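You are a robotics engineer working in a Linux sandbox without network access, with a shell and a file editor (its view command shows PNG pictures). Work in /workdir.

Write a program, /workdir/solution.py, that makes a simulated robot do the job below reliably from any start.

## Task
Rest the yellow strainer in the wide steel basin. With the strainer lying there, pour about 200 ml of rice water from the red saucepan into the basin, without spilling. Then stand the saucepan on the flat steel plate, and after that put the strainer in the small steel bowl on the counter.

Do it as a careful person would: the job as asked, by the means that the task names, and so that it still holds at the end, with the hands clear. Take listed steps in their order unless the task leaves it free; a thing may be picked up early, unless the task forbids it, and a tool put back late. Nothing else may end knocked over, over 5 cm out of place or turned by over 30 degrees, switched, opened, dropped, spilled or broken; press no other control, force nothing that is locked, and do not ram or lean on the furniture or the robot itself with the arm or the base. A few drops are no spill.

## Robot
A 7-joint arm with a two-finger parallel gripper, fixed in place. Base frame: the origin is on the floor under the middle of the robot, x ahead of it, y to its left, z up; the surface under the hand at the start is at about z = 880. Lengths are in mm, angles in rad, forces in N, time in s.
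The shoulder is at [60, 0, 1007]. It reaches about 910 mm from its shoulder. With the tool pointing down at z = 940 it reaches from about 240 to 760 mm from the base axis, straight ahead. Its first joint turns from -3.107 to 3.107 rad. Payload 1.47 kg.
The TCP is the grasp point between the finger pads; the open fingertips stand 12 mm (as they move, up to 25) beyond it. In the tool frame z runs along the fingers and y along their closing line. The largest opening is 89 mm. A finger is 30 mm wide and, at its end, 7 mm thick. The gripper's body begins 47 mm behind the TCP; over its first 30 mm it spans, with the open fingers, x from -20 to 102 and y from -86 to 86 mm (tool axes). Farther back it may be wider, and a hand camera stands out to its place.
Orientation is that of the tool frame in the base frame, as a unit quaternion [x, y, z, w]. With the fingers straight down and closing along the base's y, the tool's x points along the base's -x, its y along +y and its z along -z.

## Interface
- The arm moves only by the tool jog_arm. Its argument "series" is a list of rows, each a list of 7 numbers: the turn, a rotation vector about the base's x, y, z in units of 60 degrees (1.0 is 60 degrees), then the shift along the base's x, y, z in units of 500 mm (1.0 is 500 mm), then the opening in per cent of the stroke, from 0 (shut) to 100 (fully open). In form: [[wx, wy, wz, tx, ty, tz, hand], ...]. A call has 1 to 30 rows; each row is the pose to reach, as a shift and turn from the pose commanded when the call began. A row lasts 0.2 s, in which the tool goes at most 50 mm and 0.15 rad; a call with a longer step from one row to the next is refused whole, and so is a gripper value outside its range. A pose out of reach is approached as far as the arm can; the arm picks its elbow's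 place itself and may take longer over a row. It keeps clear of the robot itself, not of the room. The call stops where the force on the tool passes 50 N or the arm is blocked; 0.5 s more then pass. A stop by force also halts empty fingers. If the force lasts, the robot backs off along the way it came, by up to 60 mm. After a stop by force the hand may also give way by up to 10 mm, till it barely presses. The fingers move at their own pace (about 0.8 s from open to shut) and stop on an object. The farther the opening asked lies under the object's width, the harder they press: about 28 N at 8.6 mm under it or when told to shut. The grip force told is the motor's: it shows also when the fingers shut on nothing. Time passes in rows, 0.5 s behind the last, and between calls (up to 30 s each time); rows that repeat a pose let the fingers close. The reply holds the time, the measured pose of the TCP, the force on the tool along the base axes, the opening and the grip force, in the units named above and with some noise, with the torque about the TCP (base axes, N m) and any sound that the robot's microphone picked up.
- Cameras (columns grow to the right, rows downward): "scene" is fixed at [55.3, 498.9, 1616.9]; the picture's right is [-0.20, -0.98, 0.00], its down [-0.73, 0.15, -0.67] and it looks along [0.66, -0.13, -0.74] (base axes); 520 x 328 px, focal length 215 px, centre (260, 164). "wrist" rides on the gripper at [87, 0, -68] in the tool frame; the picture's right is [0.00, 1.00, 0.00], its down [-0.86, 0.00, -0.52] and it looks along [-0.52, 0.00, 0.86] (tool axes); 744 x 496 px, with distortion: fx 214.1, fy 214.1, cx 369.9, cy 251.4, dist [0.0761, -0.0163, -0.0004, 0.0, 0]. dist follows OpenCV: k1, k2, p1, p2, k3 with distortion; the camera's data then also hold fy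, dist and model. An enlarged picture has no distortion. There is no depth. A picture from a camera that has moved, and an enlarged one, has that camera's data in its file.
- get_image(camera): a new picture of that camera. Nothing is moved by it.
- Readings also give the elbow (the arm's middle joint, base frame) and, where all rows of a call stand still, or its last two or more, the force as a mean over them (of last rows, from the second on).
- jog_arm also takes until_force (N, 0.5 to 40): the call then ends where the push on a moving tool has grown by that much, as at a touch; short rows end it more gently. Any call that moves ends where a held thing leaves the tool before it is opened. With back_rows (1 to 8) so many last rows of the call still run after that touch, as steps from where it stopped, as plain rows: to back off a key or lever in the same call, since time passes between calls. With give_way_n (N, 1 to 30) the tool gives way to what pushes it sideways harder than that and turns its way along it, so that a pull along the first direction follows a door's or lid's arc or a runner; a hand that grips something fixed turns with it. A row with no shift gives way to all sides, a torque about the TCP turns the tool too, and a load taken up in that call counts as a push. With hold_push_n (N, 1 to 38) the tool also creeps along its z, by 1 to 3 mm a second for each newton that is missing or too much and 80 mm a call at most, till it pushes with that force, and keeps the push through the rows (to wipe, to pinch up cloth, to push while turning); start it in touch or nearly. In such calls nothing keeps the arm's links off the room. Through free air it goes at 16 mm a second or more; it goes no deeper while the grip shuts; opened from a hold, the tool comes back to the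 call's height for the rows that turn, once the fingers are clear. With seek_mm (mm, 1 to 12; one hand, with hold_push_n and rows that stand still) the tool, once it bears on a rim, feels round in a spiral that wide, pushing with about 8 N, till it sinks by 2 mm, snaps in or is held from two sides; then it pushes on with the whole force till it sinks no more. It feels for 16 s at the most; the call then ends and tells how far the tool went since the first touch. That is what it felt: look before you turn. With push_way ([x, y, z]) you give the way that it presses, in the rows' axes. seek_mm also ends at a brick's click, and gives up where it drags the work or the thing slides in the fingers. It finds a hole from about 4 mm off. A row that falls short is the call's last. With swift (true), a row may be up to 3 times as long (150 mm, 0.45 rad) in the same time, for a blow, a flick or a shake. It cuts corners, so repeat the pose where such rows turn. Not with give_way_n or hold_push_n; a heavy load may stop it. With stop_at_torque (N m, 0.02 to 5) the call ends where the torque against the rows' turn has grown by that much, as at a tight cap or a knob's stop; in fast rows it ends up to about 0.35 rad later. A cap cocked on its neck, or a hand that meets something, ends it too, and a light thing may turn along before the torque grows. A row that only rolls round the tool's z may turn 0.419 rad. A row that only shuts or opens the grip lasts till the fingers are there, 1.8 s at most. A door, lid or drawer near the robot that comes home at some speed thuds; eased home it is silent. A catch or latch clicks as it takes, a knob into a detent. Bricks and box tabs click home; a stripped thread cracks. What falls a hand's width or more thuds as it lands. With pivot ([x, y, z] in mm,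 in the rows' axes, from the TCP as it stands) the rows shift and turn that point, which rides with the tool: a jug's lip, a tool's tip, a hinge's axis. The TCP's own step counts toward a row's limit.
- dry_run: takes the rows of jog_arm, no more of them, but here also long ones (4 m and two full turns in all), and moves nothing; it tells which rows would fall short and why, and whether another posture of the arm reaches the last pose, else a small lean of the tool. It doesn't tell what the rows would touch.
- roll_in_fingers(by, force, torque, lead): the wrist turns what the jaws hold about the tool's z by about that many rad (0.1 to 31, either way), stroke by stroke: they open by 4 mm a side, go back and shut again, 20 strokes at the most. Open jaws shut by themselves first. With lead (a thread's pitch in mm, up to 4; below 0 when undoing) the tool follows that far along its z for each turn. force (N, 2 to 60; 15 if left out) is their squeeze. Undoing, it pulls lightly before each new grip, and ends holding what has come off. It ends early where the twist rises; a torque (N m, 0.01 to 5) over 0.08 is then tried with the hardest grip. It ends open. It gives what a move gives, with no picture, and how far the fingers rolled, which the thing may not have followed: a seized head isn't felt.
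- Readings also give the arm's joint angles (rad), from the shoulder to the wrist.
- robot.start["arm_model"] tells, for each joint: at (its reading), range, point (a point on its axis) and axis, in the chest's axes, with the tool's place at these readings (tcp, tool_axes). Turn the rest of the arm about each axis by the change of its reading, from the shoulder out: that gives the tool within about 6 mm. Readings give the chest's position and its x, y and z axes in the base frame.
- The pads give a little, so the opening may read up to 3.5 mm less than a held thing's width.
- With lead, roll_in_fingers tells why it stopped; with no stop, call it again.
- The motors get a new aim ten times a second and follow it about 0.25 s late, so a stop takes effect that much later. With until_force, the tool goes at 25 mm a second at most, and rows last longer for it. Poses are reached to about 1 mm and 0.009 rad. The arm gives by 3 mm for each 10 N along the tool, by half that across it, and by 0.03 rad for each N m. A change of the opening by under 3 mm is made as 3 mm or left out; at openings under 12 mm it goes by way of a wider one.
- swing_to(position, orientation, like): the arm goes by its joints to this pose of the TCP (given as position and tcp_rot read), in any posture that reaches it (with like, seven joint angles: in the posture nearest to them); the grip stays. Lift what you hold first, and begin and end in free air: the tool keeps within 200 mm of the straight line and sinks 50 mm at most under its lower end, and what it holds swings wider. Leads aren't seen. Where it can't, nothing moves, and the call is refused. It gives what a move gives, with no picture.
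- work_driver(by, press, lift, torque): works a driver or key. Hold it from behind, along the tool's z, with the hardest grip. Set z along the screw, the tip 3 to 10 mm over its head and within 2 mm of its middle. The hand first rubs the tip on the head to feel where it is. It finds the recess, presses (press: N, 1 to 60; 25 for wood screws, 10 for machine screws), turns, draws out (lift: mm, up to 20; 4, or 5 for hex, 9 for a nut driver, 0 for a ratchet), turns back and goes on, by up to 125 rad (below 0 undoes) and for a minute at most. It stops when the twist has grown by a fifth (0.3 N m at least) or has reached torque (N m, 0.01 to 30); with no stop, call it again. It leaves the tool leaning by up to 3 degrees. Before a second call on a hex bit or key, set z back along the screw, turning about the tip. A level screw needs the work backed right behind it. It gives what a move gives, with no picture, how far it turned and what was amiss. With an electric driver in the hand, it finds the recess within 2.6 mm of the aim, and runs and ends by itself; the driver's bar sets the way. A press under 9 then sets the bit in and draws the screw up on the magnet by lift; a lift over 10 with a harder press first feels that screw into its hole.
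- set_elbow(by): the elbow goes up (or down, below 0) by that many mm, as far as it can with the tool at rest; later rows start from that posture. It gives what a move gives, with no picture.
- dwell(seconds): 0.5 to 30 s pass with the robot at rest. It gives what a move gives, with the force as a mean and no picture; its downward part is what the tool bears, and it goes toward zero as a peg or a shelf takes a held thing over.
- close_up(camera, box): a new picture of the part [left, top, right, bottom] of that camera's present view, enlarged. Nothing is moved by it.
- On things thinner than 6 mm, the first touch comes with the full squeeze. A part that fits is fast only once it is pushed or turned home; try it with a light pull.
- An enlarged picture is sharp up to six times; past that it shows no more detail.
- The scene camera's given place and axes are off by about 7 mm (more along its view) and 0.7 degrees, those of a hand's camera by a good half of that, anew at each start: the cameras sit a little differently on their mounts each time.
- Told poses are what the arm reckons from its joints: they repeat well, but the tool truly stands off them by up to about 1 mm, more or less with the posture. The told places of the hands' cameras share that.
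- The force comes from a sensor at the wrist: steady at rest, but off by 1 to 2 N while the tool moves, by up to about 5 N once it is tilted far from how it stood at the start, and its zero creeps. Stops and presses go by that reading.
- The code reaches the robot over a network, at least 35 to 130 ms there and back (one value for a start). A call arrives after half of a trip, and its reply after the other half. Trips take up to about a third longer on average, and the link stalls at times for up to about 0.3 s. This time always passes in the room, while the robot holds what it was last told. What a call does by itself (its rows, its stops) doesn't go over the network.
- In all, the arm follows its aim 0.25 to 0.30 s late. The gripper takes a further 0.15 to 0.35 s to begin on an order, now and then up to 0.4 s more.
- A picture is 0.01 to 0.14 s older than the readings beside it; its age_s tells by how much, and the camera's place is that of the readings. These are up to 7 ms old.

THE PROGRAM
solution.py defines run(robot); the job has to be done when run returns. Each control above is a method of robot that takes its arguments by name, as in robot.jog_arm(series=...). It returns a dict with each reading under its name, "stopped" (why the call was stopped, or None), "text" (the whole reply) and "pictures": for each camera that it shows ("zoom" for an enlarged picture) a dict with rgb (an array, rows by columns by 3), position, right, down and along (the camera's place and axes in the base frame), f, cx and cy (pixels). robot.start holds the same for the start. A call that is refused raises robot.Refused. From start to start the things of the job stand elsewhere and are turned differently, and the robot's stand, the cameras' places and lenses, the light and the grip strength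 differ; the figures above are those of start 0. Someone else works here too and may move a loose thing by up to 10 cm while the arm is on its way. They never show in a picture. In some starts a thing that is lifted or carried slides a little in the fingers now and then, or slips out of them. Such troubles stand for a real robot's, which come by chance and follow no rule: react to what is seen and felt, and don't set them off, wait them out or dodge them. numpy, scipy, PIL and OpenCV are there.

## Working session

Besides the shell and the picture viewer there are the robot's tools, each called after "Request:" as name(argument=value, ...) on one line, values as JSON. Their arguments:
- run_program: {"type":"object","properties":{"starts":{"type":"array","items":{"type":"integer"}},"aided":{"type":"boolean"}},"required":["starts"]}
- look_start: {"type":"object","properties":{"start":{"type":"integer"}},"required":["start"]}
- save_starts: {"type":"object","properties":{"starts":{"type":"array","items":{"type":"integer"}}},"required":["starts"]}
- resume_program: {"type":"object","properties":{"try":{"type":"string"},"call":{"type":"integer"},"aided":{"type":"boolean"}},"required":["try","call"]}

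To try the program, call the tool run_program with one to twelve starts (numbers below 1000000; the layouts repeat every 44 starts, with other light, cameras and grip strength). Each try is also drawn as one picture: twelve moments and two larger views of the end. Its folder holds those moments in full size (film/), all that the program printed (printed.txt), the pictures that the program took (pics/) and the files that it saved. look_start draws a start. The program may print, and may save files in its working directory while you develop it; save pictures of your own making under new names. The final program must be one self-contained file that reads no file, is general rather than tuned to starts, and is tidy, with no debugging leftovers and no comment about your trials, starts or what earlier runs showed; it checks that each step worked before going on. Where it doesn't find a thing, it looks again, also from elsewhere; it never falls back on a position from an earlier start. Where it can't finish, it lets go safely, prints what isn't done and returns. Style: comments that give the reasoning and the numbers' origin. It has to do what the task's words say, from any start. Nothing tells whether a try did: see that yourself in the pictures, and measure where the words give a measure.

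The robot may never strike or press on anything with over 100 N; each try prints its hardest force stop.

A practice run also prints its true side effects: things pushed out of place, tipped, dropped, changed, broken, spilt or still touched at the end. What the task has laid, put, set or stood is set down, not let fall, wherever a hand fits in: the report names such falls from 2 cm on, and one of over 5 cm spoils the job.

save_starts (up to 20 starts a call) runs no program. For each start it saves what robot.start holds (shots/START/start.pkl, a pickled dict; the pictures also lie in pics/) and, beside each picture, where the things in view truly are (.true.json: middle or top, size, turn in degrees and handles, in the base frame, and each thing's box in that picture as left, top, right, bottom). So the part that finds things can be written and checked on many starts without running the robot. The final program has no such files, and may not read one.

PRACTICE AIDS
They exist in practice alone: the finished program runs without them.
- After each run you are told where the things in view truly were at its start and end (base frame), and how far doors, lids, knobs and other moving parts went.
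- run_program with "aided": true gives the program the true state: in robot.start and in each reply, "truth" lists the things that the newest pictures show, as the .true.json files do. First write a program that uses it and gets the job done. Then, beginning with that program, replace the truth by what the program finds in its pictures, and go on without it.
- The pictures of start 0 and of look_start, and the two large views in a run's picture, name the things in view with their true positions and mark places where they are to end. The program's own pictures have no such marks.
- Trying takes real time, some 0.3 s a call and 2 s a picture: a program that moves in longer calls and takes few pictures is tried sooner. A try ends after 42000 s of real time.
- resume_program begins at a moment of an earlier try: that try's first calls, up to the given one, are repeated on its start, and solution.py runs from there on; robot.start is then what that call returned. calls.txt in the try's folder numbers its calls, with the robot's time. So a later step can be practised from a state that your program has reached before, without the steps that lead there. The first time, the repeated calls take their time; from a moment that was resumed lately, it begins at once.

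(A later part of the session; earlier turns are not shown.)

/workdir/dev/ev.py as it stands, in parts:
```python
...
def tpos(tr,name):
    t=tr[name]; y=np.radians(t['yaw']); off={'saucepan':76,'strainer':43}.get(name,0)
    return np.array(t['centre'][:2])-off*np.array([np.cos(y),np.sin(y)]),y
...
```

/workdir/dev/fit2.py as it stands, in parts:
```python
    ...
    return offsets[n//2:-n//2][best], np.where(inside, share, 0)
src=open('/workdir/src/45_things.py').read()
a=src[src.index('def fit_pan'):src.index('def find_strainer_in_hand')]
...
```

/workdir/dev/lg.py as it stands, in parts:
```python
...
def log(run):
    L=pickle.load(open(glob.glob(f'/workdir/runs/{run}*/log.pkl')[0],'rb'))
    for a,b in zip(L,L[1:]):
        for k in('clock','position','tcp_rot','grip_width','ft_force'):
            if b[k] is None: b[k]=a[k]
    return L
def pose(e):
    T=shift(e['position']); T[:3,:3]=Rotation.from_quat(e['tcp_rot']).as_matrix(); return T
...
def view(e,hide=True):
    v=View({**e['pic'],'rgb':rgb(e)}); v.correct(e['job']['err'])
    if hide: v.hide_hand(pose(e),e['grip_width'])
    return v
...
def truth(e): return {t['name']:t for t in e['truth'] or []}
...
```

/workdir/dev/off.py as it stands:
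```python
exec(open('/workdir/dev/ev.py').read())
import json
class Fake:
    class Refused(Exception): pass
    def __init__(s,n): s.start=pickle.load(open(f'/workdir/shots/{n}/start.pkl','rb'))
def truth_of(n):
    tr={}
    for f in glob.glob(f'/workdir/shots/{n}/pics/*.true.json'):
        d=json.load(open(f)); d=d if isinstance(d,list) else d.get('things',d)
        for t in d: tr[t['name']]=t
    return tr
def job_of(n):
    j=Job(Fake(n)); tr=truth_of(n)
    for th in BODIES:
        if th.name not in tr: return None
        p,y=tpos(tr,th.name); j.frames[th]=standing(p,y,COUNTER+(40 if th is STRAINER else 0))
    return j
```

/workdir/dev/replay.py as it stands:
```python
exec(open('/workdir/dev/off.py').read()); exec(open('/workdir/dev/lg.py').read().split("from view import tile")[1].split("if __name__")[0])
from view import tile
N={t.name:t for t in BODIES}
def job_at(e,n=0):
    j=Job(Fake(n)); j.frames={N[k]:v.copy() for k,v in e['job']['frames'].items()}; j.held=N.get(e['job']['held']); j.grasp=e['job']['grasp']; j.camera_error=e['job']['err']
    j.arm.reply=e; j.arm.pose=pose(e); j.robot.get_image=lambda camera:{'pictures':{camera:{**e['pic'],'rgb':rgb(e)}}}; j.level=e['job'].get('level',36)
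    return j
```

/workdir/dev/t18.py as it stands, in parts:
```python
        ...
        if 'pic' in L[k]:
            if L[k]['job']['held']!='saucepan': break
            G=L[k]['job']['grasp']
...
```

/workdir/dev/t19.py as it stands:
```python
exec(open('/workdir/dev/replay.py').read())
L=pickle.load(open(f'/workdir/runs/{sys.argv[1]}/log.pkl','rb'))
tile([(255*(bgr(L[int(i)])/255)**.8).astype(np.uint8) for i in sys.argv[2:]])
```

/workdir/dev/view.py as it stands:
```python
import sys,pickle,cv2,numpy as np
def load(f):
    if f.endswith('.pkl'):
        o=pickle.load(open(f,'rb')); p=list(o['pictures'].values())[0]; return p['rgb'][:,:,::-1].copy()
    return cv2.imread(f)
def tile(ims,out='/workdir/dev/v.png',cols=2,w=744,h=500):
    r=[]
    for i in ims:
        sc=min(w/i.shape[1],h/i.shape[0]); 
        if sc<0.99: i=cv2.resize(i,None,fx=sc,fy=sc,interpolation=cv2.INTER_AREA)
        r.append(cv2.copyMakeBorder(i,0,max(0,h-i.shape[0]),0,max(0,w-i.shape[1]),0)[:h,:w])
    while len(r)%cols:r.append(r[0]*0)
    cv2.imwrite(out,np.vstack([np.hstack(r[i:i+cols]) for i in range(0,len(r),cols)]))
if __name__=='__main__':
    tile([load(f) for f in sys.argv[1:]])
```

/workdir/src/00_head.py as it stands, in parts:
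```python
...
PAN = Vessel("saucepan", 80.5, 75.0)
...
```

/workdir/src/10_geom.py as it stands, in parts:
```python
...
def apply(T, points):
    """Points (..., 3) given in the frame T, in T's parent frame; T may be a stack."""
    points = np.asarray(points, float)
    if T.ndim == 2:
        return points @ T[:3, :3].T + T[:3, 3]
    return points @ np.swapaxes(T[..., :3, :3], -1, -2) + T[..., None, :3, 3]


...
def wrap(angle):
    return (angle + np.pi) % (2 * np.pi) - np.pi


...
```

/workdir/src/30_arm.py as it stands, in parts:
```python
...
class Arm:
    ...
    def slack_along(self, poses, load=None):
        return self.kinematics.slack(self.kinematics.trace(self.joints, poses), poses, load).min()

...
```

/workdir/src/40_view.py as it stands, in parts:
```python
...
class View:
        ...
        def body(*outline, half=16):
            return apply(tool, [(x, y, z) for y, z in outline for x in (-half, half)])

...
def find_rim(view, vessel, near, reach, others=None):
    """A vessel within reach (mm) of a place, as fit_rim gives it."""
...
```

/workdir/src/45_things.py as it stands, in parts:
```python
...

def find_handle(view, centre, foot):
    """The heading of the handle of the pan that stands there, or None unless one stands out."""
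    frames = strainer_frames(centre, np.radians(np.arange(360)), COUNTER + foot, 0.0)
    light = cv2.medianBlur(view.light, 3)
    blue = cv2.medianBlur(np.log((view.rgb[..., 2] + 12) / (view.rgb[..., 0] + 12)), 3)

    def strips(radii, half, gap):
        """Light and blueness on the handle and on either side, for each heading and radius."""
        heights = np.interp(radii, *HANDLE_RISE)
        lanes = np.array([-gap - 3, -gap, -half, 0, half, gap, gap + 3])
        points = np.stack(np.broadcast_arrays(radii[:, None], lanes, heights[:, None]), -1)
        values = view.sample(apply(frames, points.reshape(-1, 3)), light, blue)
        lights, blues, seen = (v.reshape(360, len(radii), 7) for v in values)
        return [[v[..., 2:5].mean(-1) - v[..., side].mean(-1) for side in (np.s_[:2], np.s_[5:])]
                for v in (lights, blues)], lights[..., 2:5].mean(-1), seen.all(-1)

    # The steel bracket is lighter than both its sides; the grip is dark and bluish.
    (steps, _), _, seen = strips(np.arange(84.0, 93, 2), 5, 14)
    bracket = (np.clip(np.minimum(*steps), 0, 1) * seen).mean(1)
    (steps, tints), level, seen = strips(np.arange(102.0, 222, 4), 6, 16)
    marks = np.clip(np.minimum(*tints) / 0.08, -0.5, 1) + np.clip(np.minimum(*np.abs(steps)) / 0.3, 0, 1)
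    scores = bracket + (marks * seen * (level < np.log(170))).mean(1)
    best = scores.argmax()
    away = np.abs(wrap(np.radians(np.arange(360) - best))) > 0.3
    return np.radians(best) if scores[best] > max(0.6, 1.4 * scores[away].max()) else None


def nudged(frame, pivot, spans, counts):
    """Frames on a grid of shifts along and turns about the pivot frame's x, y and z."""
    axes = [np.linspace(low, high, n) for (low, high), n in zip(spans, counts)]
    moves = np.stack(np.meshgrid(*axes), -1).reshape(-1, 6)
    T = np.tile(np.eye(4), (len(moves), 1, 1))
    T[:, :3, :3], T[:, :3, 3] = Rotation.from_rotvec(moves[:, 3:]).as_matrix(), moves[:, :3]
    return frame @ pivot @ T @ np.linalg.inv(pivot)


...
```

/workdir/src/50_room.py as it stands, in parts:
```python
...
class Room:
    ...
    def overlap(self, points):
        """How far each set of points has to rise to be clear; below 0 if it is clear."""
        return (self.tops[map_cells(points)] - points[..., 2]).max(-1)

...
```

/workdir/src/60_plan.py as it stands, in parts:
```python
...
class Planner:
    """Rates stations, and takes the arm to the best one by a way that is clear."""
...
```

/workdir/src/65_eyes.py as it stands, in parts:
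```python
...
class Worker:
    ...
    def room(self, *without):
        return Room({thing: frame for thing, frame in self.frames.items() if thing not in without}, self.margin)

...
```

```bash
cd /workdir; python3 dev/t19.py 024_start27 45 47 49 63 149 151; grep -n "" runs/024_start27/calls.txt | sed -n '135,150p' | cut -c1-300; cat src/20_kin.py src/50_room.py
```

```text
135:135 205.9 s jog_arm
136:136 210.1 s jog_arm
137:137 216.9 s jog_arm
138:138 220.6 s jog_arm
139:139 220.7 s get_image
140:140 222.3 s dwell
141:141 222.4 s dry_run
142:142 224.6 s jog_arm
143:143 227.4 s jog_arm
144:144 227.5 s get_image
145:145 230.2 s jog_arm
146:146 233.0 s jog_arm
147:147 234.6 s jog_arm
148:148 235.6 s dwell
149:149 237.0 s jog_arm
150:150 238.6 s dwell
# ---------------------------------------------------------------- the arm's reach

class Kinematics:
    """The arm as robot.start describes it; every method works on stacks of postures."""

    def __init__(self, start):
        model = start["arm_model"]
        chest = np.array(start["chest axes"]).T
        origin = np.array(start["chest position"])
        self.zero = np.array(model["at"])
        self.limits = np.array(model["range"])
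        self.limits[3, 0] = STRETCHED
        self.points = np.array(model["point"]) @ chest.T + origin
        axes = np.array(model["axis"]) @ chest.T
        self.axes = axes / np.linalg.norm(axes, axis=1, keepdims=True)
        self.cross = [np.cross(np.eye(3), axis) for axis in self.axes]
        self.tool = shift(chest @ model["tcp"] + origin)
        self.tool[:3, :3] = Rotation.from_matrix(chest @ np.array(model["tool_axes"]).T).as_matrix()

    def forward(self, q):
        """Tool poses, and a point on and the direction of each joint's axis."""
        T = np.tile(np.eye(4), (len(q), 1, 1))
        points, axes = np.empty((2, len(q), 7, 3))
        for i, K in enumerate(self.cross):
            points[:, i] = T[:, :3, :3] @ self.points[i] + T[:, :3, 3]
            axes[:, i] = T[:, :3, :3] @ self.axes[i]
            angle = (q[:, i] - self.zero[i])[:, None, None]
            T[:, :3, :3] = T[:, :3, :3] @ (np.eye(3) + np.sin(angle) * K + (1 - np.cos(angle)) * K @ K)
            T[:, :3, 3] = points[:, i] - T[:, :3, :3] @ self.points[i]
        return T @ self.tool, points, axes

    def step(self, q, goals, rounds=2):
        """Least joint motion toward the goals, which is how the robot follows rows."""
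        for _ in range(rounds):
            T, points, axes = self.forward(q)
            # 300 mm, a link's length, makes shifts and turns comparable.
            move = (goals[:, :3, 3] - T[:, :3, 3]) / 300
            spin = np.cross(T[:, :3, :3], goals[:, :3, :3], axis=1).sum(2) / 2
            J = np.concatenate([np.cross(axes, T[:, None, :3, 3] - points) / 300, axes], 2)
            error = np.concatenate([move, spin], 1)[..., None]
            change = (J @ np.linalg.solve(np.swapaxes(J, 1, 2) @ J + 1e-3 * np.eye(6), error))[..., 0]
            q = q + change / np.maximum(1, np.abs(change).max(1, keepdims=True) / 0.5)
            q[:, 3] = np.maximum(q[:, 3], STRETCHED + 0.02)
        return q

    def natural(self, goals):
        """Elbow-up postures for these poses, led there from the middle of the reach."""
        terms = to_arm_terms(goals)
        q = np.tile([0.0, 0.0, 0.0, 1.6, 0.0, 1.54, 0.0], (len(goals), 1))
        q[:, 0], q[:, 6] = terms[:, 0], -terms[:, 3]
        begin = to_arm_terms(self.forward(q)[0])
        begin[:, 3] = terms[:, 3]
        for fraction in np.linspace(0, 1, 7)[1:]:
            q = self.step(q, from_arm_terms(begin + fraction * (terms - begin)), 1)
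        return self.step(q, goals, 3)

    def trace(self, q, poses):
        """The postures that the arm goes through along these poses, from posture q."""
        postures = [np.array([q], float)]
        for T in poses:
            postures.append(self.step(postures[-1], T[None]))
        return np.concatenate(postures[1:])

    def slack(self, q, goals, load=None):
        """How far the postures are from trouble, in rad; 200 mm of clearance counts as 1.

        load holds points of a carried thing, in the tool frame.
        """
        T, points, _ = self.forward(q)
        joints = np.minimum(q - self.limits[:, 0], self.limits[:, 1] - q).min(1)
        missed = np.linalg.norm(T[:, :3, 3] - goals[:, :3, 3], axis=1) > 4
        hand = apply(T, HAND_POINTS)
        if load is not None:
            hand = np.concatenate([hand, apply(T, load)], 1)
        column = distance_to_segment(hand, SHOULDER - 400 * Z, SHOULDER)
        upper_arm = distance_to_segment(hand, SHOULDER, points[:, 2, None])
        clear = np.minimum(column, upper_arm).min(1) - ARM_RADIUS
        # Elbow and wrist have to stay above what stands on the counter.
        clear = np.minimum(clear, points[:, 3:6, 2].min(1) - ARM_RADIUS - (COUNTER + 90))
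        return np.where(missed, -1.0, np.minimum(joints, clear / 200))


def distance_to_segment(points, a, b):
    along = b - a
    t = np.clip(((points - a) * along).sum(-1) / (along * along).sum(-1), 0, 1)
    return np.linalg.norm(points - a - t[..., None] * along, axis=-1)
# ---------------------------------------------------------------- bodies and free room

def hand_body(width):
    """Points on the fingers, their links, the gripper's body and the camera."""
    tip, half = fingertip(width), width / 2
    points = [segment([x, -18, -47], [x, 18, -47], 3) for x in (-20, 20, 60, 102)]
    for side in (1, -1):
        points.append(segment([-5, side * (half + 7), tip], [5, side * (half + 7), tip], 2))
        for x in (-15, 15):
            points.append(segment([x, side * (half + 7), tip], [x, side * (half + 20), -25], 4))
            points.append(segment([x, side * (half + 20), -25], [x, side * (half + 42), -50], 3))
        points.append(segment([-40, side * 50, -60], [-45, side * 50, -150], 3))
        points.append(segment([40, side * 50, -60], [100, side * 25, -90], 3))
    return np.concatenate(points)


def pan_body():
    """Points on the pan's outside, at most 12 mm apart."""
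    points = [circle(np.interp(z, *PAN_OUTSIDE), z, 44) for z in np.linspace(0, PAN.height, 8)]
    points += [circle(radius, 0, 36) for radius in (12, 24, 36, 48, 60)]
    radii = np.linspace(PAN.radius, HANDLE_RISE[0][-1], 15)
    for y, drop in ((-11, 0), (11, 0), (0, 14)):
        points.append(np.c_[radii, np.full(15, y), np.interp(radii, *HANDLE_RISE) - drop])
    return np.concatenate(points)


def strainer_body():
    return np.concatenate([strainer_outline()[0], circle(CUP_FOOT, -STRAINER.height, 16)])


BODIES = {STRAINER: strainer_body(), PAN: pan_body(),
          **{vessel: circle(vessel.radius - 2, vessel.height, 120) for vessel in (BASIN, BOWL, PLATE)}}


def displacement(thing, A, B):
    """How far the farthest point of a thing moves from one frame to the other."""
    return np.linalg.norm(apply(A, BODIES[thing]) - apply(B, BODIES[thing]), axis=1).max()


def disc(radius):
    n = 2 * int(radius / MAP_CELL) + 1
    return cv2.getStructuringElement(cv2.MORPH_ELLIPSE, (n, n))


def map_cells(points):
    """Row and column on the room's maps for each point."""
    last = np.ceil(np.subtract(MAP_HIGH, MAP_LOW) / MAP_CELL) - 1
    cells = np.clip(np.rint((points[..., :2] - MAP_LOW) / MAP_CELL), 0, last).astype(int)
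    return cells[..., 1], cells[..., 0]


class Room:
    """How high the job's things stand, seen from above, with a margin round them and half of it above."""

    def __init__(self, frames, margin):
        tops = np.full(grid(MAP_LOW, MAP_HIGH, 0.0, MAP_CELL).shape[:2], COUNTER - 10, np.float32)
        for thing, frame in frames.items():
            points = apply(frame, BODIES[thing])
            np.maximum.at(tops, map_cells(points), points[:, 2] + margin / 2)
        self.tops = cv2.dilate(tops, disc(margin))
        self.wide = cv2.dilate(tops, disc(32))

    def overlap(self, points):
        """How far each set of points has to rise to be clear; below 0 if it is clear."""
        return (self.tops[map_cells(points)] - points[..., 2]).max(-1)

    def crowding(self, points):
        """0 for points with room to spare; more for a near miss, and for reaching far out.

        Glasses and bottles stand toward the wall and are hard to see, so everything is
        kept on the robot's side and high where there is a choice.
        """
        wide, z = self.wide[map_cells(points)], points[..., 2]
        near = np.clip((wide + 10 - z) / 20, 0, 1) * (wide > COUNTER)
        out = np.maximum(0, np.linalg.norm(points[..., :2] - SHOULDER[:2], axis=-1) - 620) / 100
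        return near.max(-1) + (out * np.interp(z, [TRAVEL - 20, TRAVEL + 250], [1, 0])).max(-1)
```

View /workdir/dev/v.png

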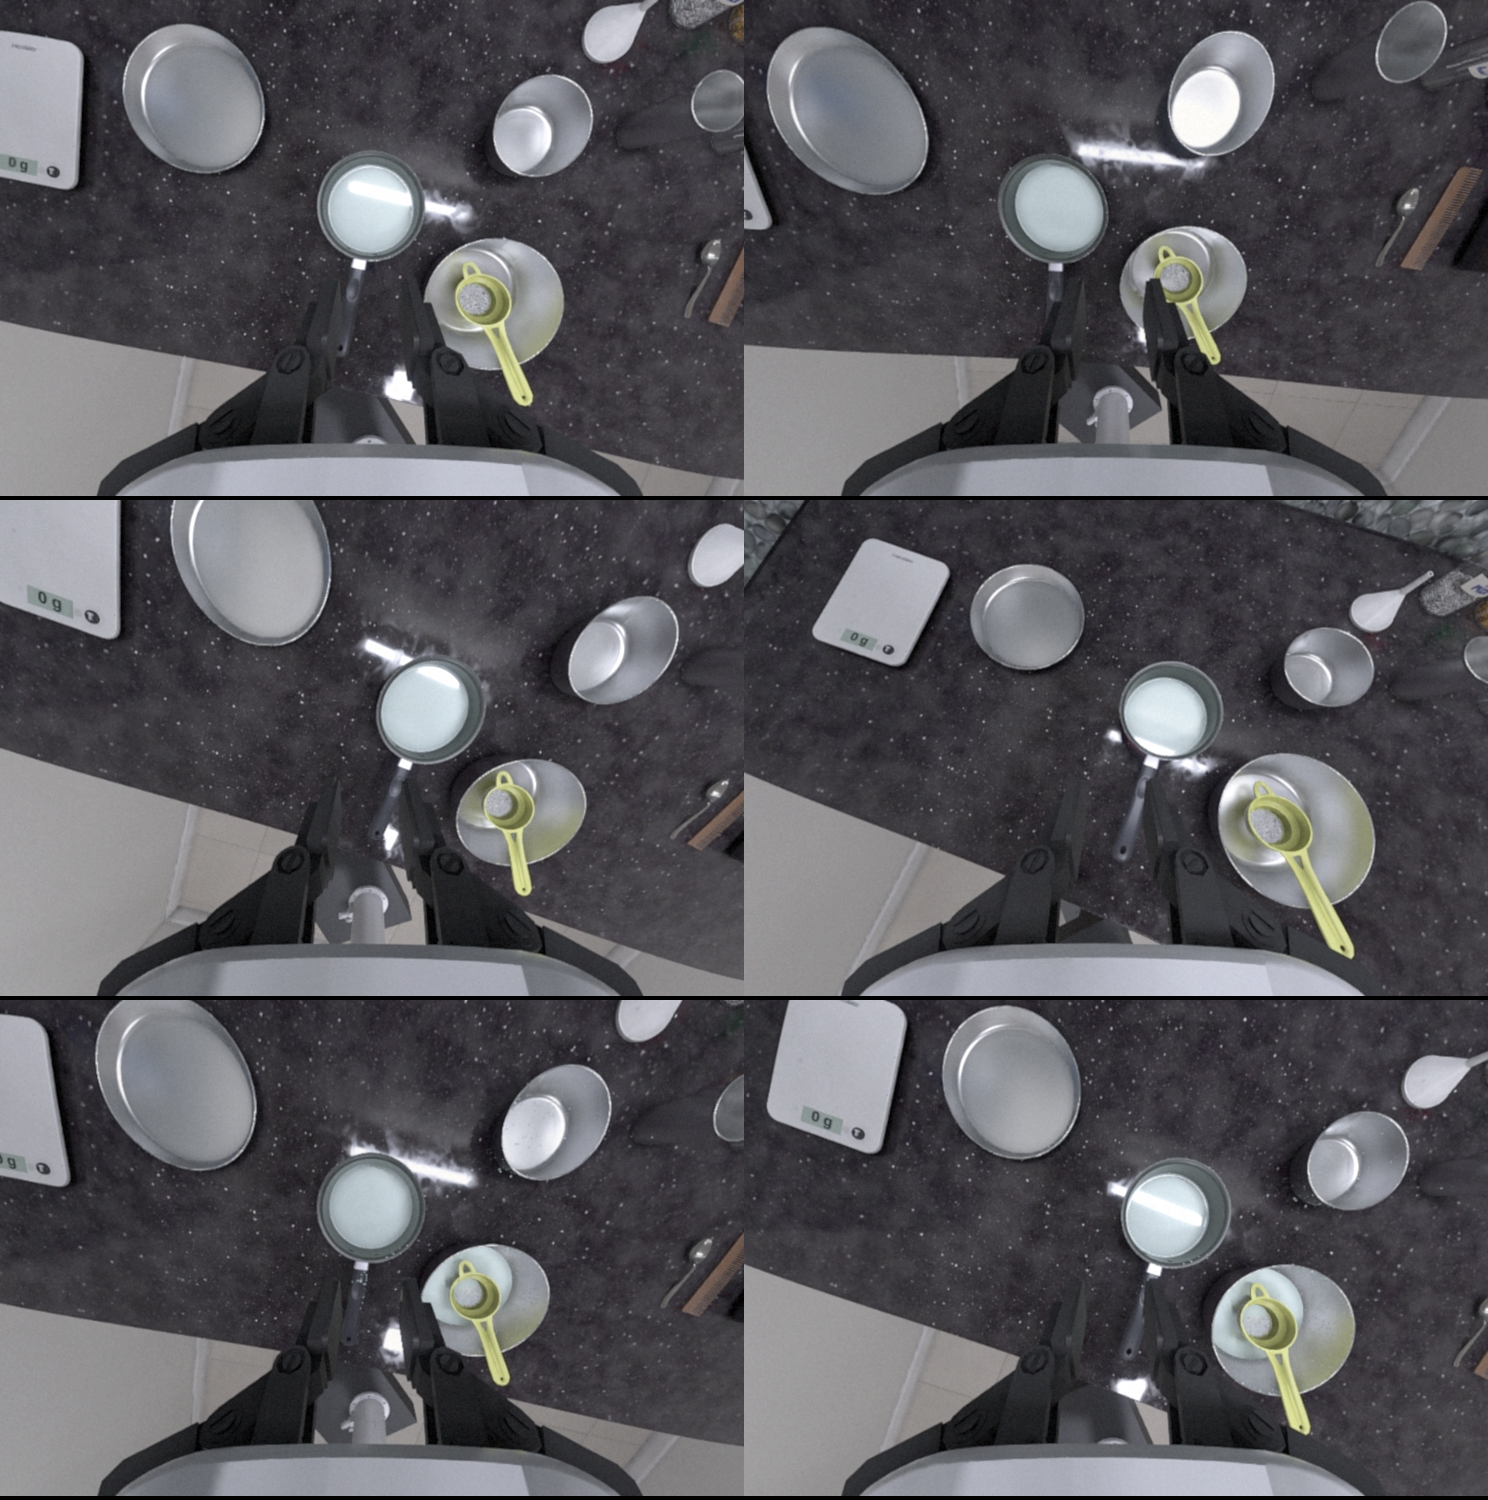

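```bash
cd /workdir
cat > dev/t20.py <<'E'
exec(open('/workdir/dev/replay.py').read())
s=open('/workdir/src/45_things.py').read(); a=s[s.index('def find_handle'):s.index('def nudged')]
exec(a[:a.index('    best = scores.argmax()')].replace('def find_handle','def fh')+'    return bracket,scores-bracket\n')
R=[]
for f in sorted(glob.glob('/workdir/runs/0[12]*/log.pkl')):
    L=pickle.load(open(f,'rb'))
    for i,e in enumerate(L):
        if 'pic' not in e or e['call']!='get_image' or e.get('camera','wrist')!='wrist' or 'job' not in e or e['job']['held'] or 'locate' not in e['stack'] or e['position'] is None: continue
        t=truth(e)
        if 'saucepan' not in t or t['saucepan']['tilt']>2: continue
        p,y=tpos(t,'saucepan'); v=view(e)
        if np.linalg.norm(v.position[:2]-p)>260: continue
        foot=4.*(t['saucepan']['centre'][2]>924); c=find_rim(v,PAN._replace(height=75+foot),p,20)
        if not c: print(f[14:-8],i,'no rim'); continue
        b,g=fh(v,c[0],foot); near=np.abs(wrap(np.radians(np.arange(360))-y))<0.2; k=np.argmax((b+g)*near); o=np.argmax((b+g)*(np.abs(wrap(np.radians(np.arange(360))-y))>0.3))
        h=find_handle(v,c[0],foot); err=np.nan if h is None else np.degrees(wrap(h-y))
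        R.append((b[k],g[k],b[o],g[o],err))
        if not abs(err)<3 or g[k]<0.4 or b[o]+g[o]>0.6: print(f[14:-8],i,np.array(R[-1]))
R=np.array(R); print(len(R),np.nanpercentile(R,[5,50,95],axis=0),np.isnan(R[:,4]).sum())
E
python3 dev/t20.py
cat > dev/t21.py <<'E'
exec(open('/workdir/dev/replay.py').read())
L=pickle.load(open('/workdir/runs/024_start5/log.pkl','rb')); j=job_at(L[125],5); e=L[127]; j.arm.reply=e; j.arm.pose=pose(e)
print(e['joint angles'],j.arm.slack_along(j.arm.pose[None]), j.room().overlap(apply(j.arm.pose,j.body(j.held,j.grasp))))
for i in (95,98,101,106,114,121,125): print(L[i]['joint angles'])
L=pickle.load(open('/workdir/runs/024_start27/log.pkl','rb'))
for i in (109,119,122,125): print(L[i]['joint angles'])
E
python3 dev/t21.py; python3 dev/lg.py 024_start20 30 84
```

```text
018_start0 10 [1.   1.77 0.54 0.25 0.  ]
018_start0 39 [1.   1.78 0.66 0.22 0.  ]
018_start1 12 [1.   1.88 1.   0.23 0.  ]
018_start2 10 [1.   1.83 0.93 0.65 0.  ]
018_start2 40 [1.   1.63 0.   0.75 0.  ]
018_start2 93 [1.   1.78 0.   1.05 0.  ]
018_start3 10 [1.   1.93 0.6  0.58 0.  ]
018_start3 98 [ 0.4   0.06  0.06  0.66 47.  ]
019_start1 13 [1.   1.88 0.96 0.27 0.  ]
019_start1 42 [0.65 1.55 0.01 0.81 0.  ]
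019_start4 13 [1.   1.79 0.73 0.47 1.  ]
019_start6 11 [1.   1.83 0.45 0.34 0.  ]
019_start6 47 [1.   0.06 0.43 0.34  nan]
019_start6 49 [ 0.96  0.    0.01  0.61 -1.  ]
019_start6 65 no rim
019_start6 67 no rim
019_start6 69 no rim
019_start6 71 [1.   0.36 0.69 0.37  nan]
019_start6 86 no rim
019_start6 88 no rim
019_start6 90 no rim
019_start6 92 [0.97 0.04 0.78 0.38  nan]
019_start6 96 no rim
019_start6 98 no rim
019_start6 100 no rim
019_start6 102 [0.96 0.05 0.78 0.33  nan]
019_start6 117 no rim
019_start6 119 no rim
019_start6 121 no rim
019_start6 123 [0.96 0.05 0.81 0.33  nan]
019_start7 11 [1.   1.93 0.07 0.57 0.  ]
019_start7 44 [1.   1.94 0.1  0.67 0.  ]
020_start6 11 [1.   1.86 0.44 0.34 0.  ]
020_start6 46 [1.   0.12 0.46 0.3  1.  ]
022_start0 11 [1.   1.73 0.62 0.26 0.  ]
022_start0 40 [1.   1.78 0.66 0.25 0.  ]
022_start0 100 [ 0.71  1.72  0.01  0.54 -3.  ]
022_start1 13 [1.   1.87 0.96 0.29 0.  ]
022_start1 42 [0.61 1.63 0.01 0.81 0.  ]
022_start6 11 [1.   1.83 0.46 0.33 1.  ]
022_start6 45 [1.   0.05 0.43 0.31 1.  ]
022_start7 11 [1.   1.91 0.09 0.61 0.  ]
022_start7 44 [1.   1.92 0.11 0.62 0.  ]
023_start12 10 [1.   1.81 0.1  0.51 0.  ]
023_start22 12 [1.   1.99 0.91 0.33 0.  ]
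023_start22 43 [1.   0.13 0.01 0.4  0.  ]
023_start22 79 [0.   0.1  0.14 0.39  nan]
023_start27 12 [1.   1.94 0.59 0.39 0.  ]
023_start27 40 [0.98 1.76 0.   0.83 1.  ]
023_start27 43 [1.   0.05 0.   0.88  nan]
023_start27 45 [ 1.    0.19  0.46  0.33 -2.  ]
023_start27 95 [0.   0.11 0.   0.49  nan]
023_start31 12 [1.   1.88 0.69 0.2  1.  ]
023_start31 41 [1.   1.89 0.73 0.32 1.  ]
023_start5 10 [1.   1.93 1.   0.1  0.  ]
023_start5 40 [1.   0.   1.   0.08  nan]
023_start5 42 [1.   0.76 0.01 0.76 0.  ]
023_start5 77 [0.04 0.   0.06 0.84  nan]
023_start8 10 [1.   1.97 1.   0.29 0.  ]
023_start8 45 [1.   0.13 1.   0.39  nan]
023_start8 47 [ 1.    0.22  0.    0.74 -3.  ]
023_start8 81 [0.   0.02 0.   0.44  nan]
024_start1 12 [1.   1.87 0.97 0.26 0.  ]
024_start1 41 [0.54 1.67 0.02 0.78 0.  ]
024_start1 96 [0.99 1.89 0.   0.76 0.  ]
024_start12 10 [1.   1.8  0.11 0.52 0.  ]
024_start12 96 [0.93 1.28 0.   0.95 0.  ]
024_start20 12 [1.   1.9  0.84 0.45 0.  ]
024_start20 104 [0.73 1.42 0.02 0.4  5.  ]
024_start22 12 [1.   1.98 0.93 0.33 0.  ]
024_start22 43 [1.   0.13 0.01 0.39 0.  ]
024_start22 90 [ 1.    1.53  0.    0.7  -1.  ]
024_start24 10 [1.   1.91 0.74 0.23 0.  ]
024_start24 41 [1.   1.94 0.73 0.29 0.  ]
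024_start24 98 [0.98 1.85 0.02 0.88 0.  ]
024_start27 12 [1.   1.92 0.61 0.36 0.  ]
024_start27 42 [0.99 1.74 0.11 0.75 1.  ]
024_start27 45 [1.   0.05 0.   0.89  nan]
024_start27 47 [0.8  0.   0.   0.78  nan]
024_start27 49 [0.8  0.24 0.06 0.73  nan]
024_start27 51 [1.   0.   0.71 0.18  nan]
024_start27 57 [1.   0.04 0.57 0.38  nan]
024_start27 59 [0.8  0.   0.   0.87  nan]
024_start27 61 [0.8  0.22 0.47 0.37  nan]
024_start27 63 [1.   0.   0.69 0.14  nan]
024_start27 149 [0.9  0.23 0.07 0.79  nan]
024_start27 151 [  0.2    0.     0.94   0.32 -97.  ]
024_start31 12 [1.   1.89 0.71 0.21 1.  ]
024_start31 41 [1.   1.89 0.71 0.31 1.  ]
024_start31 95 [0.97 1.93 0.14 0.6  1.  ]
024_start4 12 [1.   1.81 0.74 0.46 1.  ]
024_start5 10 [1.   1.92 1.   0.1  0.  ]
024_start5 40 [1.   0.06 1.   0.07  nan]
024_start5 42 [1.   0.59 0.01 0.7  0.  ]
024_start5 75 [1.   0.   1.   0.08  nan]
024_start6 10 [1.   1.88 0.48 0.31 0.  ]
024_start6 43 [1.   0.11 0.42 0.36 0.  ]
024_start6 93 [0.91 0.12 0.07 0.69  nan]
024_start8 10 [1.   1.99 1.   0.29 0.  ]
024_start8 43 [1.   0.18 1.   0.27  nan]
024_start8 45 [0.8  0.16 0.   0.78  nan]
024_start8 47 [0.96 0.   0.1  0.42 0.  ]
024_start8 102 [ 0.8   1.88  0.05  0.78 -4.  ]
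024_start9 12 [1.   1.96 0.99 0.15 0.  ]
024_start9 39 [1.   0.   0.   0.45 0.  ]
024_start9 89 [0.23 0.   0.09 0.48  nan]
110 [[ 0.31  0.    0.    0.14 -2.9 ]
 [ 1.    1.69  0.11  0.44  0.  ]
 [ 1.    1.94  1.    0.86  1.  ]] 27
[-0.461, 1.087, 0.182, 0.417, -0.41, 1.042, 0.204] 0.020000000000000018 -24.984138578262332
[-0.466, 0.871, 0.073, 0.834, -0.339, 0.752, 0.255]
[-0.442, 0.892, 0.045, 0.819, -0.38, 0.771, 0.232]
[-0.529, 0.867, 0.157, 0.853, -0.239, 0.728, 0.215]
[-0.745, 0.906, 0.422, 0.78, 0.093, 0.778, 0.101]
[-0.723, 1.1, 0.529, 0.398, 0.052, 1.025, 0.138]
[-0.752, 1.127, 0.656, 0.375, -0.023, 1.042, 0.15]
[-0.571, 0.986, 0.298, 0.607, -0.272, 0.925, 0.215]
[1.175, 1.009, 0.476, 0.698, -0.204, 1.086, -0.799]
[-1.627, -1.049, 2.135, 0.703, 0.595, 1.553, 0.553]
[-1.688, -1.117, 2.171, 0.637, 0.644, 1.588, 0.571]
[-1.812, -1.155, 2.197, 0.368, 0.66, 1.735, 0.632]
14 34 jog  ['go', 'go'] [ 513  -48 1181] 47.7 [-0.8, 0.0, -0.2] 
15 34 get 5 ['picture', 'glance'] [ 513  -48 1181] 47.7 [-0.8, 0.0, -0.2] 
16 38 jog  ['go', 'go'] [ 543   93 1035] 47.7 [0.5, -0.6, 1.0] 
17 39 jog  ['go', 'go'] [544  92 982] 47.7 [0.1, -0.1, 0.7] 
18 39 get 6 ['picture', 'glance'] [544  92 982] 47.7 [0.1, -0.1, 0.7] 
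19 42 jog  ['feel', 'take'] [549  72 926] 47.7 [0.1, -0.2, 1.0] 
20 44 jog  ['grip', 'take'] [549  72 926] 0.0 [0.21, -0.25, 0.96] 
21 45 dwe  ['rest', 'take'] [549  73 926] 0.0 [0.22, -0.26, 0.92] 
22 46 jog  ['grip', 'take'] [549  72 926] 48.0 [0.25, -0.27, 0.92] 
23 48 jog  ['move', 'take'] [543  93 982] 48.0 [0.0, -0.4, 0.0] 
24 49 dwe  ['rest', 'recover'] [543  92 982] 48.0 [0.13, -0.56, 0.2] 
25 50 jog  ['grip', 'recover'] [543  92 982] 48.0 [0.15, -0.6, 0.18] 
26 51 jog  ['move', 'recover'] [ 543   92 1035] 48.0 [0.9, -0.3, 0.6] 
27 58 jog  ['go', 'go'] [ 270  474 1198] 48.0 [0.0, 0.6, -0.1] 
28 58 get 7 ['picture', 'glance'] [ 270  474 1198] 48.0 [0.0, 0.6, -0.1] 
29 63 jog  ['grip', 'take'] [ 271  474 1198] 48.0 [-0.15, 0.28, 0.09] 
30 68 jog  ['go', 'go'] [ 510  -45 1182] 48.0 [-0.5, 0.1, -0.2] 
31 68 get 8 ['picture', 'glance'] [ 510  -45 1182] 48.0 [-0.5, 0.1, -0.2] 
32 72 jog  ['go', 'go'] [ 591  147 1035] 48.0 [1.0, -0.5, 0.6] 
33 74 jog  ['go', 'go'] [591 147 981] 48.0 [0.4, -0.4, 0.8] 
34 74 get 9 ['picture', 'glance'] [591 147 981] 48.0 [0.4, -0.4, 0.8] 
35 77 jog  ['feel', 'take'] [594 126 926] 48.0 [0.8, -0.3, 1.5] 
36 79 jog  ['grip', 'take'] [594 126 925] 25.3 [0.51, -0.41, 1.17] 
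37 80 dwe  ['rest', 'take'] [594 126 925] 25.3 [0.52, -0.41, 1.22] 
38 82 jog  ['move', 'take'] [595 126 950] 25.3 [0.8, -0.3, 0.7] 
39 82 get 10 ['picture', 'glance'] [595 126 950] 25.3 [0.8, -0.3, 0.7] 
40 84 jog  ['go', 'go'] [ 594  127 1055] 25.3 [0.9, -0.5, 0.6] 
```

```bash
cd /workdir; cat > dev/t21.py <<'E'
exec(open('/workdir/dev/replay.py').read())
for f in sorted(glob.glob('/workdir/runs/02[3-9]*/log.pkl')):
    L=pickle.load(open(f,'rb')); last={}; touched=None
    for i,e in enumerate(L):
        if 'pic' not in e: continue
        for n,t in truth(e).items():
            c=np.array(t['centre'])
            if n==e['job']['held']: last.pop(n,None); continue
            if n in last and np.linalg.norm(c-last[n][0])>4: print(f[14:-8],n,last[n][1],'->',i,(c-last[n][0]).round(),L[last[n][1]]['stack'][3:6],e['stack'][3:6])
            last[n]=c,i
E
python3 dev/t21.py; cat dev/mock.py; cat src/10_geom.py
```

```text
023_start27 strainer 58 -> 68 [ 0. -8.  1.] ['still_there', 'approach', 'take'] ['locate', 'approach', 'take']
023_start5 jar lid 28 -> 35 [   5. -105.  -35.] ['still_there', 'approach', 'lay_strainer'] ['locate', 'lay_strainer', 'rest_strainer_in_basin']
023_start5 jar lid 51 -> 53 [ -5. 105.  35.] ['locate', 'approach', 'take'] ['still_there', 'approach', 'take']
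023_start5 jar lid 53 -> 58 [   5. -105.  -35.] ['still_there', 'approach', 'take'] ['take', 'lay_strainer', 'put_strainer_in_bowl']
024_start20 strainer 18 -> 28 [30. 51.  0.] ['still_there', 'approach', 'take'] ['locate', 'rest_strainer_in_basin', 'attempt']
024_start5 jar lid 28 -> 35 [   5. -105.  -35.] ['still_there', 'approach', 'lay_strainer'] ['locate', 'lay_strainer', 'rest_strainer_in_basin']
024_start5 jar lid 35 -> 55 [ -5. 105.  35.] ['locate', 'lay_strainer', 'rest_strainer_in_basin'] ['locate', 'approach', 'pour']
024_start5 jar lid 55 -> 58 [   5. -105.  -35.] ['locate', 'approach', 'pour'] ['still_there', 'approach', 'pour']
exec(open('/workdir/dev/off.py').read())
import traceback
class Sim(Fake):
    def __init__(s,n):
        super().__init__(n); s.k=Kinematics(s.start); s.q=np.array(s.start['joint angles']); s.T=Arm(s).pose; s.w=89; s.t=0; s.tp=None
        s.true=dict(job_of(n).frames); s.held=None; s.level=35.7; s.calls=0
    def reply(s,stop=None): s.calls+=1; return {'position':s.T[:3,3].tolist(),'tcp_rot':Rotation.from_matrix(s.T[:3,:3]).as_quat().tolist(),'joint angles':s.q.tolist(),'grip_width':s.w,'stopped':stop}
    def jog_arm(s,series,until_force=None):
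        assert 1<=len(series)<=30; B=s.T; P=[]
        for r in series:
            T=turn(np.array(r[:3])*np.pi/3)@B; T[:3,3]=B[:3,3]+500*np.array(r[3:6]); P.append(T)
        for a,b in zip([B]+P,P):
            if np.linalg.norm(a[:3,3]-b[:3,3])>50 or angle_between(a,b)>0.15: raise s.Refused('long step')
        for T in P:
            s.T=T; s.q=s.k.trace(s.q,[T])[0]; s.t+=0.2
            if s.held is PAN: s.level=min(s.level,30+BIAS-1.15*(np.degrees(tilt_of(T@np.linalg.inv(s.g)))-34.5))
        s.t+=0.6; o=series[-1][6]*.89
        if o==0 and not s.held:
            s.held=min((PAN,STRAINER),key=lambda t:np.linalg.norm(apply(s.true[t],BODIES[t])-s.T[:3,3],axis=1).min()); s.g=np.linalg.inv(s.true[s.held])@s.T; s.w=GRIPPED[s.held]
            if s.held is PAN and not s.tp: s.tp=s.t
        elif o>0:
            s.w=o
            if s.held:
                F=s.T@np.linalg.inv(s.g); F[2,3]+=11 if s.held is PAN else 22
                if s.held is STRAINER and tilt_of(F)>.1: F=resting_in(BASIN,s.true[BASIN][:2,3],F[:2,3]+OFF*F[:2,0],np.array(heading_of(F)))[0]
                s.true[s.held]=F; s.held=None
        return s.reply()
    def dwell(s,seconds): s.t+=seconds+.6; return s.reply()
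    def dry_run(s,series): return {}
    def swing_to(s,position,orientation,like): s.q=np.array(like); s.T=shift(position); s.T[:3,:3]=Rotation.from_quat(orientation).as_matrix(); return s.reply()
    def get_image(s,camera): return s.start
find_vessels=lambda v:{t:F[:2,3] for t,F in R.true.items() if t is not STRAINER}
find_strainer_anywhere=lambda v,p:R.true[STRAINER]
mounting_error=lambda v,p:np.zeros(6)
Worker.recognise=lambda s,v,t:R.true[t]
find_strainer_in_hand=lambda *a:None
find_pan_in_hand=lambda v,F,g,l,sl:[F,R.level]
is_at=lambda *a:True
_ti=Trouble.__init__
def ti(s,*a): print('   TROUBLE',*a,[f.name for f in traceback.extract_stack()[3:-1]]); _ti(s,*a)
Trouble.__init__=ti
for n in (range(32) if len(sys.argv)<2 else map(int,sys.argv[1].split(','))):
    BIAS=[0,2.5][n%2]; OFF=[12,5,-12][n%3]
    R=Sim(n); t0=time.time(); run(R); print(n,f'robot {R.t:.0f}s wet {R.t-(R.tp or 0):.0f}s calls {R.calls} poured {(35.7-R.level)*ML_PER_MM:.0f} cpu {time.time()-t0:.0f}',flush=True)
# ---------------------------------------------------------------- frames

X, Y, Z = np.eye(3)
DOWN = np.diag([1.0, -1.0, -1.0, 1.0])      # fingers down, camera side toward +x


class Trouble(Exception):
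    """A step did not work; the text says why."""


def shift(v):
    T = np.eye(4)
    T[:3, 3] = v
    return T


def turn(rotvec):
    T = np.eye(4)
    T[:3, :3] = Rotation.from_rotvec(rotvec).as_matrix()
    return T


def apply(T, points):
    """Points (..., 3) given in the frame T, in T's parent frame; T may be a stack."""
    points = np.asarray(points, float)
    if T.ndim == 2:
        return points @ T[:3, :3].T + T[:3, 3]
    return points @ np.swapaxes(T[..., :3, :3], -1, -2) + T[..., None, :3, 3]


def standing(xy, heading=0.0, z=COUNTER):
    """The frame of an upright thing."""
    return shift([xy[0], xy[1], z]) @ turn(heading * Z)


def heading_of(T):
    return np.arctan2(T[1, 0], T[0, 0])


def tilt_of(T):
    return np.arccos(np.clip(T[2, 2], -1, 1))


def angle_between(A, B):
    return np.arccos(np.clip((np.trace(A[:3, :3].T @ B[:3, :3]) - 1) / 2, -1, 1))


def wrap(angle):
    return (angle + np.pi) % (2 * np.pi) - np.pi


def circle(radius, z=0.0, n=72):
    a = np.arange(n) * 2 * np.pi / n
    return np.stack([radius * np.cos(a), radius * np.sin(a), np.full(n, float(z))], -1)


def segment(a, b, n):
    return np.linspace(np.asarray(a, float), np.asarray(b, float), n)


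def polar(point):
    """Azimuth and distance of a point, seen from above the shoulder."""
    dx, dy = point[0] - SHOULDER[0], point[1] - SHOULDER[1]
    return np.arctan2(dy, dx), np.hypot(dx, dy)


def to_arm_terms(T):
    """Tool poses as (azimuth, radius, z, twist against the azimuth, two leans).

    A straight line in these terms goes round the robot, never winds the last joint
    through its gap, and keeps a level load level.
    """
    dx, dy = T[..., 0, 3] - SHOULDER[0], T[..., 1, 3] - SHOULDER[1]
    azimuth = np.arctan2(dy, dx)
    R = T[..., :3, :3] @ DOWN[:3, :3]
    heading = np.arctan2(R[..., 1, 0] - R[..., 0, 1], R[..., 0, 0] + R[..., 1, 1])
    lean = (Rotation.from_rotvec(-heading[..., None] * Z) * Rotation.from_matrix(R)).as_rotvec()
    return np.stack([azimuth, np.hypot(dx, dy), T[..., 2, 3], wrap(heading - azimuth),
                     lean[..., 0], lean[..., 1]], -1)


def from_arm_terms(terms):
    azimuth, radius, z, twist, lean_x, lean_y = np.moveaxis(terms, -1, 0)
    R = (Rotation.from_rotvec((azimuth + twist)[..., None] * Z)
         * Rotation.from_rotvec(np.stack([lean_x, lean_y, 0 * z], -1))).as_matrix()
    T = np.zeros(z.shape + (4, 4))
    T[..., :3, :3] = R @ DOWN[:3, :3]
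    T[..., 0, 3] = SHOULDER[0] + radius * np.cos(azimuth)
    T[..., 1, 3] = SHOULDER[1] + radius * np.sin(azimuth)
    T[..., 2, 3], T[..., 3, 3] = z, 1
    return T


def line(A, B):
    """The straight way between two poses, as a function of fractions from 0 to 1."""
    rotvec = Rotation.from_matrix(B[:3, :3] @ A[:3, :3].T).as_rotvec()

    def way(fractions):
        T = np.tile(np.eye(4), (len(fractions), 1, 1))
        T[:, :3, :3] = Rotation.from_rotvec(np.outer(fractions, rotvec)).as_matrix() @ A[:3, :3]
        T[:, :3, 3] = A[:3, 3] + np.outer(fractions, B[:3, 3] - A[:3, 3])
        return T
    return way


def arc(A, B):
    """The way round the robot between two poses, as a function of fractions."""
    a, b = to_arm_terms(A), to_arm_terms(B)
    return lambda fractions: from_arm_terms(a + np.outer(fractions, b - a))


def through(knots, places):
    """Poses on the straight ways between the knots; a place of 1.5 is halfway from the second to the third."""
    legs = np.minimum(places.astype(int), len(knots) - 2)
    return np.concatenate([line(knots[i], knots[i + 1])([place - i]) for i, place in zip(legs, places)])


def steps_needed(way, mm, rad):
    """How many even steps keep each one under these sizes."""
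    T = way(np.linspace(0, 1, 13))
    length = np.linalg.norm(np.diff(T[:, :3, 3], axis=0), axis=1).max() * 12
    angle = max(angle_between(A, B) for A, B in zip(T, T[1:])) * 12
    return max(1, int(np.ceil(max(length / mm, angle / rad))))


def sampled(ways, mm=45.0, rad=0.2):
    return np.concatenate([way(np.linspace(0, 1, steps_needed(way, mm, rad) + 1)[1:])
                           for way in ways])
```

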